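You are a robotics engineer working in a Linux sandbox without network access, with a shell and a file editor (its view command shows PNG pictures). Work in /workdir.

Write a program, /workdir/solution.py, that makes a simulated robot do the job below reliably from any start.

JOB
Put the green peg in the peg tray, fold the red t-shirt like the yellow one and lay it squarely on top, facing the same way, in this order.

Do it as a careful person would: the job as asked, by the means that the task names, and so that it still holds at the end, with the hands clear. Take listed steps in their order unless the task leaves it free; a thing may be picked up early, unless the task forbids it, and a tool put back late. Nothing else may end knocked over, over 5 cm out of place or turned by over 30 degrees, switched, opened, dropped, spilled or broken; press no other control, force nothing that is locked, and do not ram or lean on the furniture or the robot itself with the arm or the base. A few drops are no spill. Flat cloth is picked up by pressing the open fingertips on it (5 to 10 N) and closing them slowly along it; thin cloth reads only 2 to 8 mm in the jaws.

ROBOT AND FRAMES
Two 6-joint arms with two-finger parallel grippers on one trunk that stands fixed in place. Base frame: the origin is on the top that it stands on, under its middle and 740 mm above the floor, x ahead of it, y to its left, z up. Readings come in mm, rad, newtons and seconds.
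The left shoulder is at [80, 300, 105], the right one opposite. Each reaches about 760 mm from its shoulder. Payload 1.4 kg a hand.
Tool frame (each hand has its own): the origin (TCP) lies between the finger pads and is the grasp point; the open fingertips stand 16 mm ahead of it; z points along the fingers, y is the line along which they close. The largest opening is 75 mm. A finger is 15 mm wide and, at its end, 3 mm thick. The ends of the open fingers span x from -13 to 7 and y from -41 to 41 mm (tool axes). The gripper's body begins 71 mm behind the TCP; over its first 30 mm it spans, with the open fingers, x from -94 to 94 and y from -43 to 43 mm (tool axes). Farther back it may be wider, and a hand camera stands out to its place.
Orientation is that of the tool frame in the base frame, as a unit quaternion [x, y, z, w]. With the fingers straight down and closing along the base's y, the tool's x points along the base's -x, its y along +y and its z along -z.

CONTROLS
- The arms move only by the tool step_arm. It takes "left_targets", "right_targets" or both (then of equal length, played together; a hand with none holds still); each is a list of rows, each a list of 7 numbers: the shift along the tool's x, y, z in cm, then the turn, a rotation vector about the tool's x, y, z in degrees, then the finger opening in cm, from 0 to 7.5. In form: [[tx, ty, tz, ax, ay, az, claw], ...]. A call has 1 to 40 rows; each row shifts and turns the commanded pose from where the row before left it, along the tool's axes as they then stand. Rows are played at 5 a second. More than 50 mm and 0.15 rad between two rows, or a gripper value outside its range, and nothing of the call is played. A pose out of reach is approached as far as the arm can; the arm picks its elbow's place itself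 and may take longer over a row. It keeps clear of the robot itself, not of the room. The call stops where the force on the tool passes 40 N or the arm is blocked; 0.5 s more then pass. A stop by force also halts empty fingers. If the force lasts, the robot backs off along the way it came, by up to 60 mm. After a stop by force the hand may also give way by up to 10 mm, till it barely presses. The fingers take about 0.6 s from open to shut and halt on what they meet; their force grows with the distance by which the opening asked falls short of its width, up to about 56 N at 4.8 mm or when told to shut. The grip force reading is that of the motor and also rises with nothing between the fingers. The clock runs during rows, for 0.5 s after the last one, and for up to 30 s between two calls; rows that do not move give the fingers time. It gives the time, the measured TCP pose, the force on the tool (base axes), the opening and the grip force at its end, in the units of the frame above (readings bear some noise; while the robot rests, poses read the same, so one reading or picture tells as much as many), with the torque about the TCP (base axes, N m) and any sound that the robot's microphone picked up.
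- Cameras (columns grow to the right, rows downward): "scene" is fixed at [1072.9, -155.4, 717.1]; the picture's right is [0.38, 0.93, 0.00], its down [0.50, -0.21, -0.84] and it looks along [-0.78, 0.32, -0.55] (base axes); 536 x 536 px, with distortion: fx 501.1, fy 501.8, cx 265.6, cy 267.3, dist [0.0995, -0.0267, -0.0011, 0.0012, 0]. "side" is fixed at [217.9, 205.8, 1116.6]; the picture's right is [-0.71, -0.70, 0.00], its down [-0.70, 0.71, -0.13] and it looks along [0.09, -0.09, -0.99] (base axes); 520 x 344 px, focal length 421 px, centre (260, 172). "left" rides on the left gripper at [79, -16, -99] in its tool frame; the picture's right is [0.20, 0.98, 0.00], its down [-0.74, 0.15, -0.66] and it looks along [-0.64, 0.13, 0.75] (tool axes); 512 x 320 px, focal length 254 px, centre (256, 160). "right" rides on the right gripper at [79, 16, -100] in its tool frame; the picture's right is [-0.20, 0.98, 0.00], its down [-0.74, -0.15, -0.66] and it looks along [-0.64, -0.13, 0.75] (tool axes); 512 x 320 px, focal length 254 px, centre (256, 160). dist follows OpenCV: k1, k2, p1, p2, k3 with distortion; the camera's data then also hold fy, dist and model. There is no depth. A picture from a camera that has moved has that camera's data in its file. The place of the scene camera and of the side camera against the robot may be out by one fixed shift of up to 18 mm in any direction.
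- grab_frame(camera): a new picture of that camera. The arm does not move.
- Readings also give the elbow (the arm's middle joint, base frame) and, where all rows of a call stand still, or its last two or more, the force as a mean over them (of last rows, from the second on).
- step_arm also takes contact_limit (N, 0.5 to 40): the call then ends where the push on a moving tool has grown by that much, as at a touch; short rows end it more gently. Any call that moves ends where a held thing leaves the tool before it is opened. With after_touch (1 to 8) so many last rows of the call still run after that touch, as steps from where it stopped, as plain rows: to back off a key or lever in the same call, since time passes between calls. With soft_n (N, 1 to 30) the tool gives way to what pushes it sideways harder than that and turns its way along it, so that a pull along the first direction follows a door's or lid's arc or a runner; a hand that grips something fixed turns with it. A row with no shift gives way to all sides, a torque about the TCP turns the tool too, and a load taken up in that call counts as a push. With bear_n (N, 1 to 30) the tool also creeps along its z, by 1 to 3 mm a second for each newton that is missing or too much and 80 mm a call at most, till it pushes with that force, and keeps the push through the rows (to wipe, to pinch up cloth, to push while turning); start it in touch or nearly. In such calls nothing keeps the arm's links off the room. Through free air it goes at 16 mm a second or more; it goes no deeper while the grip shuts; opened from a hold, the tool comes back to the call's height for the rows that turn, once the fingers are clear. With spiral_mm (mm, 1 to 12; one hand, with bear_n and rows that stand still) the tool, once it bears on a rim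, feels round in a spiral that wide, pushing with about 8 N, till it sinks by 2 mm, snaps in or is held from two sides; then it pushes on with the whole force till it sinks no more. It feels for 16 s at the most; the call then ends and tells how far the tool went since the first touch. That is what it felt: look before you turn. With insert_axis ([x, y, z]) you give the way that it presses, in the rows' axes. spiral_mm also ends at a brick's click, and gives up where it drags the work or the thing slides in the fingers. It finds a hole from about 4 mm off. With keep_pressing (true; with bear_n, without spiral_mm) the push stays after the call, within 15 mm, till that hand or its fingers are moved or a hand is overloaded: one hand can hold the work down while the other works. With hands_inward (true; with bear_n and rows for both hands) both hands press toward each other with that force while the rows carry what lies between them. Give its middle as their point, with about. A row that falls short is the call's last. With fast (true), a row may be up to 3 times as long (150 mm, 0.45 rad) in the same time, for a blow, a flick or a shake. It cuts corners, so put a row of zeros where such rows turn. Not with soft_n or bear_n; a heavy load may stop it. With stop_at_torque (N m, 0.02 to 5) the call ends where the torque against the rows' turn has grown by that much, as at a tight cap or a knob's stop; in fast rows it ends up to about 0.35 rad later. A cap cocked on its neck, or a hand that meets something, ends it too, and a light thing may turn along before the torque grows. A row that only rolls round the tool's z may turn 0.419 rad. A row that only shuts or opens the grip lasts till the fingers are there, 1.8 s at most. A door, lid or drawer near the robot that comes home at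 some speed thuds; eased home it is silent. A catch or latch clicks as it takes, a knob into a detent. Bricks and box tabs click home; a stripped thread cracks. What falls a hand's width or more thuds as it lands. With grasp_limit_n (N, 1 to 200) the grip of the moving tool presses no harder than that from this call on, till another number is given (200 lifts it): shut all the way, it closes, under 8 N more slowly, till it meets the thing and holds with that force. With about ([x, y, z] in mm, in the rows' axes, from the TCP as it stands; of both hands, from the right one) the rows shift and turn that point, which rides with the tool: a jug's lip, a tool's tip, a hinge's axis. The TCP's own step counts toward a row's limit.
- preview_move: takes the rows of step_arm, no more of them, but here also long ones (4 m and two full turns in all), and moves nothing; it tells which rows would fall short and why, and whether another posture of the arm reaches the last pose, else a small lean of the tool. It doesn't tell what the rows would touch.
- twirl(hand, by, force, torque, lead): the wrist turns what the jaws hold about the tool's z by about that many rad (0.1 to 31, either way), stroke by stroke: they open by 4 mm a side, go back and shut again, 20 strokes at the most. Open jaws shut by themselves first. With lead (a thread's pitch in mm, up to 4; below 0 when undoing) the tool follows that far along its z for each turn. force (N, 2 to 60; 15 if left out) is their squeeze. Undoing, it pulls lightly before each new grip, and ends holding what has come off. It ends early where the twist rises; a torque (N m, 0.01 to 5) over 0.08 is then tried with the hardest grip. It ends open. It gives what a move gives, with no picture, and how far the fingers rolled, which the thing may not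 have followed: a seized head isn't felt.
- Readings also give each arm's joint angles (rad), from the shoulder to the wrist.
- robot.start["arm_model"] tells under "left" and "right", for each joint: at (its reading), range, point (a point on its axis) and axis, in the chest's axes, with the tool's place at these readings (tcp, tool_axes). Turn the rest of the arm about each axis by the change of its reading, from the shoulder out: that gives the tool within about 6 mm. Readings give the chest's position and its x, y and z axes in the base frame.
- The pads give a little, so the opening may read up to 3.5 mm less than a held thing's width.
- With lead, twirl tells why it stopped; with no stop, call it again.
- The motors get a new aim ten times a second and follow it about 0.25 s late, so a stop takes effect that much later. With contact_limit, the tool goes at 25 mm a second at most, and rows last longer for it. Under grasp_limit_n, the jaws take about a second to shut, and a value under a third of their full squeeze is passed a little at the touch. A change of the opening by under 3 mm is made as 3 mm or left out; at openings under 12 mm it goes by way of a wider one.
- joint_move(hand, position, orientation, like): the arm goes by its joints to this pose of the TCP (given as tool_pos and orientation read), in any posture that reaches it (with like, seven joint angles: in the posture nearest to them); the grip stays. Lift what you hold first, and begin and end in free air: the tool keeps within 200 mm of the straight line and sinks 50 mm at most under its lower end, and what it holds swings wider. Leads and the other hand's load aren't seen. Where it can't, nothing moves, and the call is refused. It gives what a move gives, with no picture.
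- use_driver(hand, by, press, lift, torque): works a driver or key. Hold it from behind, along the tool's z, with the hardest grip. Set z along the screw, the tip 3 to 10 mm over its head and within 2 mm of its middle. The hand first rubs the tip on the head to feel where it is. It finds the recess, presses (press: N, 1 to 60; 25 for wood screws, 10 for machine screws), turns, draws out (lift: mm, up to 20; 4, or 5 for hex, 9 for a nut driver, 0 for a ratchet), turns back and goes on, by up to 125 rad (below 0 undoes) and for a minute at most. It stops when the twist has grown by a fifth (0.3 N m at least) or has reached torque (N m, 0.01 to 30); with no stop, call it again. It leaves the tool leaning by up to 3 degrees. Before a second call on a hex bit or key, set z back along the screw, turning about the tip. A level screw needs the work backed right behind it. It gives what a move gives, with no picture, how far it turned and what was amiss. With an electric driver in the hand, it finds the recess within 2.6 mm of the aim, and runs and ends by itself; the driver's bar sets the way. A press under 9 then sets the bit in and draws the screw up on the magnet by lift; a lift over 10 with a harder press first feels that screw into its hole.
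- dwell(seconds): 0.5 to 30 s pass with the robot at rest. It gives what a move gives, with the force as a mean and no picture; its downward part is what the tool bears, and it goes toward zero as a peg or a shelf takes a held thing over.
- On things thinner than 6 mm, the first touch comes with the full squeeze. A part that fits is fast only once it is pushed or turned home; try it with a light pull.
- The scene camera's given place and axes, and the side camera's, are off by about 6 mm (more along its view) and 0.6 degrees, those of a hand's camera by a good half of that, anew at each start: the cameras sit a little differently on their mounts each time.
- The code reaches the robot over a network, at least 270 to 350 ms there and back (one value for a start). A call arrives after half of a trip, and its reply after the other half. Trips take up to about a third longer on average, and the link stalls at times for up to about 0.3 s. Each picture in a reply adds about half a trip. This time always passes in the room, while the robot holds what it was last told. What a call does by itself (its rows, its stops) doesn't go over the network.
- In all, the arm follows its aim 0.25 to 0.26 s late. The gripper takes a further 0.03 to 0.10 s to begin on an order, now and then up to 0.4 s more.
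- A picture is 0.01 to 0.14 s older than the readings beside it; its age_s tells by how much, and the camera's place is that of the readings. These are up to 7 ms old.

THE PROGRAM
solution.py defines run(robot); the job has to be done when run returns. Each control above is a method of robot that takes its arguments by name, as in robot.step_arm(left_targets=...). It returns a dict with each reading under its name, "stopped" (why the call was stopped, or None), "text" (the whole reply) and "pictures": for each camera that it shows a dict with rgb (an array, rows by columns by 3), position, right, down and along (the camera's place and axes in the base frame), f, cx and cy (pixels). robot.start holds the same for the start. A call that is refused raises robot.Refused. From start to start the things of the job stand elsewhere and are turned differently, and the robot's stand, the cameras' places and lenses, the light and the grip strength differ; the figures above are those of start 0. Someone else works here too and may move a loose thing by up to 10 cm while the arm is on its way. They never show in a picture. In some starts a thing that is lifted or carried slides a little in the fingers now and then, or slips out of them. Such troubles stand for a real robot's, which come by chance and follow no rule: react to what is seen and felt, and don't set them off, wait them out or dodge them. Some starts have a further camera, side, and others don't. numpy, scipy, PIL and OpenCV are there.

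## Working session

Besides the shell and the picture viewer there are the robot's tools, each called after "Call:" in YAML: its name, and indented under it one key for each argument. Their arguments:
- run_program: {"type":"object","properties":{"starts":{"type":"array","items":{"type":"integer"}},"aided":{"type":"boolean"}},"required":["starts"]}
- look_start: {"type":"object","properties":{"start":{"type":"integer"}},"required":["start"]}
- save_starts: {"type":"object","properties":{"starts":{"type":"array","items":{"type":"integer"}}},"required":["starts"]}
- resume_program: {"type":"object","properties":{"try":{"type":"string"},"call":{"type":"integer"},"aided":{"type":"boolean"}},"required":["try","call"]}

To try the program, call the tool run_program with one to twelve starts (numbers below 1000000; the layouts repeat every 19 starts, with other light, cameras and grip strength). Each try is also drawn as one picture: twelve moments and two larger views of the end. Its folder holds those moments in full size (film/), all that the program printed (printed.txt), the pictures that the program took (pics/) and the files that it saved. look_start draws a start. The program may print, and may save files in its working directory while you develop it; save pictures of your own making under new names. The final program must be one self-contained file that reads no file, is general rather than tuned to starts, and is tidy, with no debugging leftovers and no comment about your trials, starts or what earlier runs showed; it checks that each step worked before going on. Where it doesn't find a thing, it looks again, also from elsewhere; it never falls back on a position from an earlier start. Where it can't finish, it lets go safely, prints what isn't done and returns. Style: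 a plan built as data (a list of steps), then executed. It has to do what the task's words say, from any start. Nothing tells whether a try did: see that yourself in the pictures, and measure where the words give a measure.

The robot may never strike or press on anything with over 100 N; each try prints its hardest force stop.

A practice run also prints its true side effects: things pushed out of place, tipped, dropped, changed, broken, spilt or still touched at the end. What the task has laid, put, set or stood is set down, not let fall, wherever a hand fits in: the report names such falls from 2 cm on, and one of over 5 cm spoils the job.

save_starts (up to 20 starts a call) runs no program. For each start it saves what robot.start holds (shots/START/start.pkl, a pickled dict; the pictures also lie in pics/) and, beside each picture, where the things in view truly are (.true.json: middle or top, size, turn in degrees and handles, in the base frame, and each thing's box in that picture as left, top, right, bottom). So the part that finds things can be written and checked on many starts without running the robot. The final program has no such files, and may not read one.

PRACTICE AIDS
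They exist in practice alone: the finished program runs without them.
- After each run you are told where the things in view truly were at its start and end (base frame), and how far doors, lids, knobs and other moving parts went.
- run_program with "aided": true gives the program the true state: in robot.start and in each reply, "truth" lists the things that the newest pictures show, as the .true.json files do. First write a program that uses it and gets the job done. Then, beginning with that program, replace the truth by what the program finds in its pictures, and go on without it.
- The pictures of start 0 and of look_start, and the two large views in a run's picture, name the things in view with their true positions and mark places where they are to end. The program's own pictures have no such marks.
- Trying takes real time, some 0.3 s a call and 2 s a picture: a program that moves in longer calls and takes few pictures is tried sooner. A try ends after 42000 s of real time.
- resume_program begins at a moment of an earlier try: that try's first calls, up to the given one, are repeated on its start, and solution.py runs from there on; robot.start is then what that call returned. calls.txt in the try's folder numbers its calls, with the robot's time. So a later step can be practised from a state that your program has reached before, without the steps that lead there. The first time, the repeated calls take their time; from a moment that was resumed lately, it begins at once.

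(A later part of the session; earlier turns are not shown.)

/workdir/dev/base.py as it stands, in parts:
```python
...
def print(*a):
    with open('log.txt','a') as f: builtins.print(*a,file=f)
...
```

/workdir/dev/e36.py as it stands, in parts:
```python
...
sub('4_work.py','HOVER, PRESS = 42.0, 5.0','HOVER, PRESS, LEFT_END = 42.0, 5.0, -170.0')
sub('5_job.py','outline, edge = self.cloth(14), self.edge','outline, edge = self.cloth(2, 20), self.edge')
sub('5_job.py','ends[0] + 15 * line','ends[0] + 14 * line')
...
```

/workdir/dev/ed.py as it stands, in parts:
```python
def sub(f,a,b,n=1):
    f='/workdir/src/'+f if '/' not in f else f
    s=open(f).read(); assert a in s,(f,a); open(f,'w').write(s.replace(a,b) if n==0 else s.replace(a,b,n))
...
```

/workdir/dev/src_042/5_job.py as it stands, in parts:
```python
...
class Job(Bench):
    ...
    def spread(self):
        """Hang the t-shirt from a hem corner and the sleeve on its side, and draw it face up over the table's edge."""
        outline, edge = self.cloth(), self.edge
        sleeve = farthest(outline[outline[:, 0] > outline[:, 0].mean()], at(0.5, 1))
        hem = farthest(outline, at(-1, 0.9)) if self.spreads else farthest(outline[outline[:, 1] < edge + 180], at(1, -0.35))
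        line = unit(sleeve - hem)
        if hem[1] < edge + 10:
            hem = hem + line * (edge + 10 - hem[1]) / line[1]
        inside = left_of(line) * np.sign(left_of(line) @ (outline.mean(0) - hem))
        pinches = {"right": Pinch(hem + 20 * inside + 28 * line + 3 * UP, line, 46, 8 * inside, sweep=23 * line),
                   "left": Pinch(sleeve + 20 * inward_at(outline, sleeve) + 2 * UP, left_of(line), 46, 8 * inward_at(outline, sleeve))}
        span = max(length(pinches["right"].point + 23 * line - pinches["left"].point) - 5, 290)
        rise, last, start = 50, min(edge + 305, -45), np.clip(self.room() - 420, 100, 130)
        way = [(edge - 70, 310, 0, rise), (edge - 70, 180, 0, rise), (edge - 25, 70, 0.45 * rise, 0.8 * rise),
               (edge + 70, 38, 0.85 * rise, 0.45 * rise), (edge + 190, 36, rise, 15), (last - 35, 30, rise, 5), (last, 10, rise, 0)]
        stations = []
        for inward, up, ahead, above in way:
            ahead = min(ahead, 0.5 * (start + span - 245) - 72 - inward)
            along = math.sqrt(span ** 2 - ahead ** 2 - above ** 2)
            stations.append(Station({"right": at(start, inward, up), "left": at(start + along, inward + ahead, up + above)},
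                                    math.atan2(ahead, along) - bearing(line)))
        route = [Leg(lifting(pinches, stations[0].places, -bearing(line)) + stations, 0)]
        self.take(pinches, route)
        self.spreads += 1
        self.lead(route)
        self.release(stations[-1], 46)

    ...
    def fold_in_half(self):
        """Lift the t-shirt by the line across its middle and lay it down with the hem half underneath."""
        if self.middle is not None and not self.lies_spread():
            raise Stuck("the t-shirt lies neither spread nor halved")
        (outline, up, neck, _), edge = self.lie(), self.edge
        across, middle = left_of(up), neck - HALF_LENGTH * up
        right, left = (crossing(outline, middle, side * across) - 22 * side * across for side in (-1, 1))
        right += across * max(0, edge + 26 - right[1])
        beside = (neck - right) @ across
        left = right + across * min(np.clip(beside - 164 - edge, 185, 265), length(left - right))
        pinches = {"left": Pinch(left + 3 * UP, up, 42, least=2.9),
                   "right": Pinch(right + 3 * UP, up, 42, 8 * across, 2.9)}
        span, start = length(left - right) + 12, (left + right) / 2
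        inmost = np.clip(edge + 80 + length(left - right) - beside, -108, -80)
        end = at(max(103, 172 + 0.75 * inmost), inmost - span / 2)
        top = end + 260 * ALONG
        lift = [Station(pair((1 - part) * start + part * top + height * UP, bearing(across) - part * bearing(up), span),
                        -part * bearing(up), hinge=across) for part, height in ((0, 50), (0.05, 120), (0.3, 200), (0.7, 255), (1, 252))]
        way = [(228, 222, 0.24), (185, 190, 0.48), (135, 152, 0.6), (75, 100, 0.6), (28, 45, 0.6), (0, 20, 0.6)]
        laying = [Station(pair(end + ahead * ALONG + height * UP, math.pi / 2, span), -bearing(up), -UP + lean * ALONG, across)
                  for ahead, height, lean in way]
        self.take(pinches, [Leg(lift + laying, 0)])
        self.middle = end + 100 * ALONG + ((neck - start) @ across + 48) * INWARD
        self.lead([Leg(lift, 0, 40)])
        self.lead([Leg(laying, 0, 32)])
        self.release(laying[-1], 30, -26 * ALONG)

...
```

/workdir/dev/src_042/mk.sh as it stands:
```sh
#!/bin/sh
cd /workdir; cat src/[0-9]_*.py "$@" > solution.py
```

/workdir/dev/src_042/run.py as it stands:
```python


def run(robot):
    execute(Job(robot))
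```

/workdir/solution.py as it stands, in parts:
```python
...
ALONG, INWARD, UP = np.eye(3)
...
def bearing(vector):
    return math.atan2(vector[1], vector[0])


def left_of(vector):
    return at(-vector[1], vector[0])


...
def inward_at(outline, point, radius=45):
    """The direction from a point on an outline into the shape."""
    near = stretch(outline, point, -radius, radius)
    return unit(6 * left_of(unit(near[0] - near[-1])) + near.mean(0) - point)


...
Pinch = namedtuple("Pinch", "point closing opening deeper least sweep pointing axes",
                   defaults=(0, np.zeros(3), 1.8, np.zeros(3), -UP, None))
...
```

View /workdir/dev/a.png

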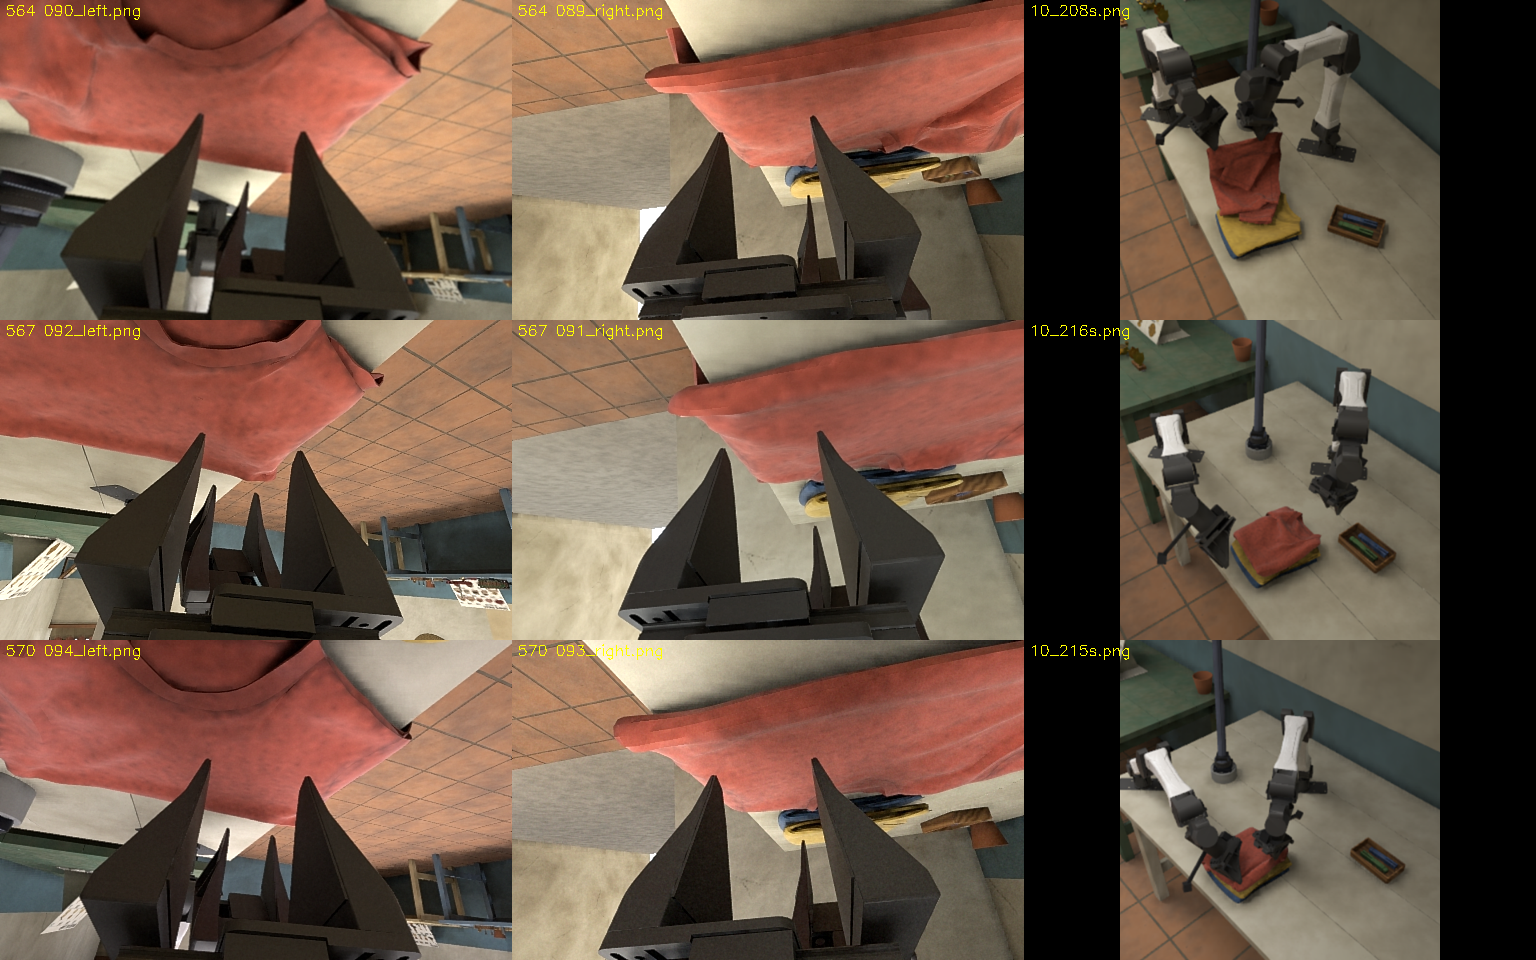

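```bash
cd /workdir && python3 - <<'E'
import sys,ast; sys.path.insert(0,'dev')
from ed import *
sub('5_job.py','''                   "left": Pinch(sleeve + 20 * inward_at(outline, sleeve) + 2 * UP, left_of(line), 46, 8 * inward_at(outline, sleeve))}''','''                   "left": Pinch(sleeve + 20 * inward_at(outline, sleeve) + 2 * UP, left_of(line), 46,
                                 8 * inward_at(outline, sleeve))}''')
sub('5_job.py','''                        -part * bearing(up), hinge=across) for part, height in ((0, 50), (0.05, 120), (0.3, 200), (0.7, 255), (1, 252))]''','''                        -part * bearing(up), hinge=across)
                for part, height in ((0, 50), (0.05, 120), (0.3, 200), (0.7, 255), (1, 252))]''')
E
src/mk.sh src/run.py; python3 -c "
import ast
print('same code:', ast.dump(ast.parse(open('solution.py').read()))==ast.dump(ast.parse(open('dev/solution_042.py').read())))"; rm -rf dev/src_043; cp -r src dev/src_043; cp solution.py dev/solution_043.py
```

```text
same code: True
```

Call:
run_program:
  starts: [575,576,577,578,579,580,581,582,583,584,585,586]

```text
start 575: the program ran to its end; ended at 231 s after 89 calls; force stops 0; side effects: none; picture: runs/043_start575/film.png
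truly, at the start (base frame, mm): green peg middle [181.0, -95.0, 8.0], turned 174.0 degrees; peg tray top [321.0, 423.0, 5.0], turned 76.0 degrees; red t-shirt middle [230.0, 71.0, 26.0], its own corners (two of the hem, then the upper outer ends) [[219.0, 87.0, 1.0], [213.0, 20.0, 1.0], [210.0, -22.0, 5.0], [219.0, 169.0, 1.0]], the middle of its top edge [163.0, -23.0, 1.0], 24% lying open; folded yellow t-shirt middle [541.0, 309.0, 31.0], turned 52.0 degrees; folded blue t-shirt middle [536.0, 304.0, 10.0], turned 50.0 degrees; peg tray middle [321.0, 423.0, 15.0], turned 76.0 degrees; blue peg middle [301.0, 433.0, 13.0], turned 79.0 degrees
truly, at the end (base frame, mm): green peg middle [337.0, 416.0, 13.0], turned -106.0 degrees; peg tray top [321.0, 423.0, 5.0], turned 76.0 degrees; red t-shirt middle [531.0, 294.0, 54.0], its own corners (two of the hem, then the upper outer ends) [[459.0, 341.0, 43.0], [474.0, 355.0, 44.0], [476.0, 285.0, 51.0], [548.0, 334.0, 42.0]], the middle of its top edge [451.0, 374.0, 43.0], 28% lying open; blue peg middle [301.0, 433.0, 13.0], turned 79.0 degrees; peg tray middle [321.0, 423.0, 15.0], turned 76.0 degrees
Done.

start 576: the program ran to its end; ended at 255 s after 97 calls; force stops 0; side effects: wj pile was pushed out of place; picture: runs/043_start576/film.png
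truly, at the start (base frame, mm): green peg middle [191.0, -144.0, 8.0], turned 41.0 degrees; peg tray top [422.0, 605.0, 5.0], turned 17.0 degrees; red t-shirt middle [394.0, 234.0, 26.0], its own corners (two of the hem, then the upper outer ends) [[389.0, 253.0, 1.0], [361.0, 192.0, 1.0], [344.0, 153.0, 5.0], [416.0, 331.0, 1.0]], the middle of its top edge [300.0, 168.0, 1.0], 24% lying open; folded yellow t-shirt middle [658.0, 424.0, 31.0], turned 53.0 degrees; folded blue t-shirt middle [652.0, 419.0, 10.0], turned 50.0 degrees; peg tray middle [422.0, 605.0, 15.0], turned 17.0 degrees; blue peg middle [420.0, 627.0, 13.0], turned 20.0 degrees
truly, at the end (base frame, mm): green peg middle [427.0, 591.0, 13.0], turned -166.0 degrees; peg tray top [422.0, 605.0, 5.0], turned 17.0 degrees; red t-shirt middle [643.0, 425.0, 33.0], its own corners (two of the hem, then the upper outer ends) [[576.0, 469.0, 22.0], [602.0, 530.0, 20.0], [620.0, 415.0, 31.0], [617.0, 474.0, 27.0]], the middle of its top edge [556.0, 484.0, 14.0], 28% lying open; blue peg middle [420.0, 627.0, 13.0], turned 20.0 degrees; peg tray middle [422.0, 605.0, 15.0], turned 17.0 degrees
Not done: put the pile back in its place (its lowest t-shirt sticks out).

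start 577: the program ran to its end; ended at 257 s after 94 calls; force stops 0; side effects: none; picture: runs/043_start577/film.png
truly, at the start (base frame, mm): green peg middle [225.0, 153.0, 8.0], turned -87.0 degrees; peg tray top [386.0, 538.0, 5.0], turned 30.0 degrees; red t-shirt middle [406.0, 141.0, 26.0], its own corners (two of the hem, then the upper outer ends) [[400.0, 159.0, 1.0], [377.0, 96.0, 1.0], [363.0, 56.0, 5.0], [420.0, 239.0, 1.0]], the middle of its top edge [317.0, 67.0, 1.0], 24% lying open; peg tray middle [386.0, 538.0, 15.0], turned 30.0 degrees; blue peg middle [379.0, 560.0, 13.0], turned 33.0 degrees; folded yellow t-shirt middle [691.0, 381.0, 31.0], turned 52.0 degrees; folded blue t-shirt middle [685.0, 376.0, 10.0], turned 50.0 degrees
truly, at the end (base frame, mm): green peg middle [388.0, 519.0, 13.0], turned 28.0 degrees; peg tray top [386.0, 538.0, 5.0], turned 30.0 degrees; red t-shirt middle [672.0, 375.0, 52.0], its own corners (two of the hem, then the upper outer ends) [[582.0, 425.0, 43.0], [617.0, 445.0, 43.0], [654.0, 348.0, 51.0], [653.0, 422.0, 48.0]], the middle of its top edge [588.0, 446.0, 48.0], 29% lying open; blue peg middle [379.0, 560.0, 13.0], turned 33.0 degrees; peg tray middle [386.0, 538.0, 15.0], turned 30.0 degrees
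Done.

start 578: the program ran to its end; ended at 252 s after 96 calls; force stops 0; side effects: none; picture: runs/043_start578/film.png
truly, at the start (base frame, mm): green peg middle [117.0, 15.0, 8.0], turned 165.0 degrees; peg tray top [410.0, 508.0, 5.0], turned 29.0 degrees; red t-shirt middle [405.0, 144.0, 26.0], its own corners (two of the hem, then the upper outer ends) [[401.0, 162.0, 1.0], [372.0, 102.0, 1.0], [355.0, 63.0, 5.0], [429.0, 240.0, 1.0]], the middle of its top edge [310.0, 79.0, 1.0], 24% lying open; peg tray middle [410.0, 508.0, 15.0], turned 29.0 degrees; blue peg middle [404.0, 530.0, 13.0], turned 32.0 degrees; folded yellow t-shirt middle [672.0, 448.0, 31.0], turned 46.0 degrees; folded blue t-shirt middle [671.0, 445.0, 10.0], turned 43.0 degrees
truly, at the end (base frame, mm): green peg middle [413.0, 496.0, 13.0], turned -151.0 degrees; peg tray top [410.0, 508.0, 5.0], turned 29.0 degrees; red t-shirt middle [656.0, 436.0, 53.0], its own corners (two of the hem, then the upper outer ends) [[568.0, 459.0, 43.0], [587.0, 494.0, 52.0], [608.0, 414.0, 51.0], [652.0, 487.0, 43.0]], the middle of its top edge [554.0, 493.0, 43.0], 29% lying open; blue peg middle [404.0, 530.0, 13.0], turned 32.0 degrees; peg tray middle [410.0, 508.0, 15.0], turned 29.0 degrees
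Done.

start 579: the program ran to its end; ended at 253 s after 95 calls; force stops 0; side effects: none; picture: runs/043_start579/film.png
truly, at the start (base frame, mm): green peg middle [317.0, -69.0, 8.0], turned -4.0 degrees; peg tray top [485.0, 485.0, 5.0], turned 32.0 degrees; red t-shirt middle [353.0, 203.0, 26.0], its own corners (two of the hem, then the upper outer ends) [[342.0, 218.0, 1.0], [336.0, 152.0, 1.0], [334.0, 110.0, 5.0], [341.0, 301.0, 1.0]], the middle of its top edge [287.0, 109.0, 1.0], 24% lying open; peg tray middle [485.0, 485.0, 15.0], turned 32.0 degrees; blue peg middle [477.0, 506.0, 13.0], turned 35.0 degrees; folded yellow t-shirt middle [676.0, 366.0, 31.0], turned 45.0 degrees; folded blue t-shirt middle [675.0, 363.0, 10.0], turned 43.0 degrees
truly, at the end (base frame, mm): green peg middle [490.0, 471.0, 13.0], turned 35.0 degrees; peg tray top [485.0, 485.0, 5.0], turned 32.0 degrees; red t-shirt middle [681.0, 359.0, 54.0], its own corners (two of the hem, then the upper outer ends) [[615.0, 427.0, 43.0], [634.0, 435.0, 43.0], [670.0, 349.0, 53.0], [685.0, 406.0, 43.0]], the middle of its top edge [593.0, 427.0, 52.0], 27% lying open; blue peg middle [477.0, 506.0, 13.0], turned 35.0 degrees; peg tray middle [485.0, 485.0, 15.0], turned 32.0 degrees
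Done.

start 580: the program ran to its end; ended at 312 s after 119 calls; force stops 0; side effects: none; picture: runs/043_start580/film.png
truly, at the start (base frame, mm): green peg middle [196.0, -209.0, 8.0], turned 64.0 degrees; peg tray top [485.0, 513.0, 5.0], turned 62.0 degrees; red t-shirt middle [347.0, 131.0, 26.0], its own corners (two of the hem, then the upper outer ends) [[336.0, 147.0, 1.0], [332.0, 80.0, 1.0], [330.0, 38.0, 5.0], [334.0, 229.0, 1.0]], the middle of its top edge [283.0, 36.0, 1.0], 24% lying open; folded yellow t-shirt middle [562.0, 252.0, 31.0], turned 49.0 degrees; folded blue t-shirt middle [558.0, 249.0, 10.0], turned 47.0 degrees; peg tray middle [485.0, 513.0, 15.0], turned 62.0 degrees; blue peg middle [468.0, 528.0, 13.0], turned 65.0 degrees
truly, at the end (base frame, mm): green peg middle [112.0, -190.0, 8.0], turned 85.0 degrees; peg tray top [485.0, 513.0, 5.0], turned 62.0 degrees; red t-shirt middle [551.0, 257.0, 53.0], its own corners (two of the hem, then the upper outer ends) [[481.0, 323.0, 43.0], [526.0, 347.0, 43.0], [547.0, 241.0, 51.0], [541.0, 311.0, 45.0]], the middle of its top edge [475.0, 336.0, 48.0], 29% lying open; blue peg middle [468.0, 528.0, 13.0], turned 65.0 degrees
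Not done: put the green peg in the tray (it did not come out right).

start 581: the program ran to its end; ended at 248 s after 95 calls; force stops 0; side effects: none; picture: runs/043_start581/film.png
truly, at the start (base frame, mm): green peg middle [171.0, 18.0, 8.0], turned -142.0 degrees; peg tray top [388.0, 495.0, 5.0], turned 28.0 degrees; red t-shirt middle [348.0, 209.0, 26.0], its own corners (two of the hem, then the upper outer ends) [[343.0, 227.0, 1.0], [314.0, 167.0, 1.0], [296.0, 129.0, 5.0], [373.0, 304.0, 1.0]], the middle of its top edge [252.0, 145.0, 1.0], 24% lying open; peg tray middle [388.0, 495.0, 15.0], turned 28.0 degrees; blue peg middle [382.0, 516.0, 13.0], turned 31.0 degrees; folded yellow t-shirt middle [666.0, 438.0, 31.0], turned 51.0 degrees; folded blue t-shirt middle [661.0, 433.0, 10.0], turned 49.0 degrees
truly, at the end (base frame, mm): green peg middle [388.0, 489.0, 13.0], turned 28.0 degrees; peg tray top [388.0, 495.0, 5.0], turned 28.0 degrees; red t-shirt middle [642.0, 449.0, 53.0], its own corners (two of the hem, then the upper outer ends) [[536.0, 473.0, 43.0], [552.0, 510.0, 46.0], [591.0, 419.0, 51.0], [643.0, 493.0, 43.0]], the middle of its top edge [548.0, 503.0, 49.0], 28% lying open; blue peg middle [380.0, 521.0, 13.0], turned 28.0 degrees; peg tray middle [388.0, 495.0, 15.0], turned 28.0 degrees
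Done.

start 582: the program ran to its end; ended at 243 s after 93 calls; force stops 0; side effects: none; picture: runs/043_start582/film.png
truly, at the start (base frame, mm): green peg middle [165.0, 81.0, 8.0], turned -24.0 degrees; peg tray top [386.0, 547.0, 5.0], turned 71.0 degrees; red t-shirt middle [341.0, 133.0, 26.0], its own corners (two of the hem, then the upper outer ends) [[329.0, 149.0, 1.0], [327.0, 82.0, 1.0], [326.0, 40.0, 5.0], [324.0, 231.0, 1.0]], the middle of its top edge [279.0, 36.0, 1.0], 24% lying open; folded yellow t-shirt middle [608.0, 310.0, 31.0], turned 43.0 degrees; folded blue t-shirt middle [608.0, 308.0, 10.0], turned 41.0 degrees; peg tray middle [386.0, 547.0, 15.0], turned 71.0 degrees; blue peg middle [367.0, 559.0, 13.0], turned 74.0 degrees
truly, at the end (base frame, mm): green peg middle [401.0, 538.0, 13.0], turned 72.0 degrees; peg tray top [386.0, 547.0, 5.0], turned 71.0 degrees; red t-shirt middle [599.0, 301.0, 53.0], its own corners (two of the hem, then the upper outer ends) [[540.0, 349.0, 44.0], [578.0, 370.0, 54.0], [569.0, 305.0, 51.0], [596.0, 362.0, 43.0]], the middle of its top edge [497.0, 370.0, 43.0], 29% lying open; blue peg middle [367.0, 559.0, 13.0], turned 74.0 degrees; peg tray middle [386.0, 547.0, 15.0], turned 71.0 degrees
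Done.

start 583: the program ran to its end; ended at 315 s after 117 calls; force stops 0; side effects: none; picture: runs/043_start583/film.png
truly, at the start (base frame, mm): green peg middle [273.0, -64.0, 8.0], turned 25.0 degrees; peg tray top [355.0, 448.0, 5.0], turned 84.0 degrees; red t-shirt middle [330.0, 196.0, 26.0], its own corners (two of the hem, then the upper outer ends) [[318.0, 211.0, 1.0], [320.0, 144.0, 1.0], [323.0, 102.0, 5.0], [306.0, 292.0, 1.0]], the middle of its top edge [276.0, 95.0, 1.0], 24% lying open; folded yellow t-shirt middle [559.0, 319.0, 31.0], turned 43.0 degrees; peg tray middle [355.0, 448.0, 15.0], turned 84.0 degrees; folded blue t-shirt middle [559.0, 318.0, 10.0], turned 41.0 degrees; blue peg middle [334.0, 455.0, 13.0], turned 87.0 degrees
truly, at the end (base frame, mm): green peg middle [362.0, 443.0, 13.0], turned 83.0 degrees; peg tray top [355.0, 448.0, 5.0], turned 84.0 degrees; red t-shirt middle [538.0, 303.0, 51.0], its own corners (two of the hem, then the upper outer ends) [[433.0, 292.0, 22.0], [448.0, 332.0, 43.0], [505.0, 279.0, 43.0], [461.0, 260.0, 1.0]], the middle of its top edge [512.0, 448.0, 55.0], 28% lying open; blue peg middle [334.0, 455.0, 13.0], turned 87.0 degrees; peg tray middle [355.0, 448.0, 15.0], turned 84.0 degrees
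Done.

start 584: the program ran to its end; ended at 252 s after 95 calls; force stops 0; side effects: none; picture: runs/043_start584/film.png
truly, at the start (base frame, mm): green peg middle [156.0, -32.0, 8.0], turned -65.0 degrees; peg tray top [375.0, 478.0, 5.0], turned 38.0 degrees; red t-shirt middle [390.0, 152.0, 26.0], its own corners (two of the hem, then the upper outer ends) [[387.0, 170.0, 1.0], [355.0, 111.0, 1.0], [336.0, 74.0, 5.0], [419.0, 246.0, 1.0]], the middle of its top edge [293.0, 91.0, 1.0], 24% lying open; peg tray middle [375.0, 478.0, 15.0], turned 38.0 degrees; blue peg middle [365.0, 498.0, 13.0], turned 41.0 degrees; folded yellow t-shirt middle [643.0, 351.0, 31.0], turned 48.0 degrees; folded blue t-shirt middle [640.0, 348.0, 10.0], turned 45.0 degrees
truly, at the end (base frame, mm): green peg middle [372.0, 470.0, 13.0], turned 38.0 degrees; peg tray top [375.0, 478.0, 5.0], turned 38.0 degrees; red t-shirt middle [638.0, 340.0, 54.0], its own corners (two of the hem, then the upper outer ends) [[591.0, 398.0, 43.0], [599.0, 428.0, 43.0], [615.0, 343.0, 53.0], [647.0, 400.0, 42.0]], the middle of its top edge [545.0, 409.0, 43.0], 27% lying open; blue peg middle [365.0, 499.0, 13.0], turned 40.0 degrees; peg tray middle [375.0, 478.0, 15.0], turned 38.0 degrees
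Done.

start 585: the program ran to its end; ended at 259 s after 97 calls; force stops 0; side effects: none; picture: runs/043_start585/film.png
truly, at the start (base frame, mm): green peg middle [247.0, -120.0, 8.0], turned -99.0 degrees; peg tray top [412.0, 441.0, 5.0], turned 23.0 degrees; red t-shirt middle [297.0, 48.0, 26.0], its own corners (two of the hem, then the upper outer ends) [[283.0, 61.0, 1.0], [293.0, -5.0, 1.0], [300.0, -47.0, 5.0], [264.0, 141.0, 1.0]], the middle of its top edge [255.0, -58.0, 1.0], 24% lying open; peg tray middle [412.0, 441.0, 15.0], turned 23.0 degrees; folded yellow t-shirt middle [557.0, 251.0, 31.0], turned 50.0 degrees; blue peg middle [408.0, 463.0, 13.0], turned 26.0 degrees; folded blue t-shirt middle [552.0, 247.0, 10.0], turned 48.0 degrees
truly, at the end (base frame, mm): green peg middle [409.0, 431.0, 13.0], turned 23.0 degrees; peg tray top [412.0, 441.0, 5.0], turned 23.0 degrees; red t-shirt middle [566.0, 244.0, 57.0], its own corners (two of the hem, then the upper outer ends) [[558.0, 295.0, 54.0], [533.0, 310.0, 53.0], [520.0, 257.0, 63.0], [583.0, 269.0, 43.0]], the middle of its top edge [474.0, 315.0, 46.0], 26% lying open; blue peg middle [408.0, 463.0, 13.0], turned 26.0 degrees; peg tray middle [412.0, 441.0, 15.0], turned 23.0 degrees
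Done.

start 586: the program ran to its end; ended at 246 s after 93 calls; force stops 0; side effects: none; picture: runs/043_start586/film.png
truly, at the start (base frame, mm): green peg middle [233.0, -151.0, 8.0], turned -134.0 degrees; peg tray top [401.0, 396.0, 5.0], turned 48.0 degrees; red t-shirt middle [354.0, 79.0, 26.0], its own corners (two of the hem, then the upper outer ends) [[345.0, 96.0, 1.0], [333.0, 30.0, 1.0], [326.0, -12.0, 5.0], [353.0, 178.0, 1.0]], the middle of its top edge [279.0, -8.0, 1.0], 24% lying open; peg tray middle [401.0, 396.0, 15.0], turned 48.0 degrees; blue peg middle [388.0, 415.0, 13.0], turned 51.0 degrees; folded yellow t-shirt middle [578.0, 270.0, 31.0], turned 44.0 degrees; folded blue t-shirt middle [578.0, 267.0, 10.0], turned 42.0 degrees
truly, at the end (base frame, mm): green peg middle [410.0, 379.0, 13.0], turned 49.0 degrees; peg tray top [402.0, 395.0, 5.0], turned 48.0 degrees; red t-shirt middle [570.0, 258.0, 53.0], its own corners (two of the hem, then the upper outer ends) [[523.0, 312.0, 46.0], [561.0, 336.0, 48.0], [552.0, 248.0, 52.0], [555.0, 329.0, 43.0]], the middle of its top edge [485.0, 349.0, 41.0], 30% lying open; blue peg middle [389.0, 414.0, 13.0], turned 51.0 degrees; peg tray middle [402.0, 395.0, 15.0], turned 48.0 degrees
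Done.
```

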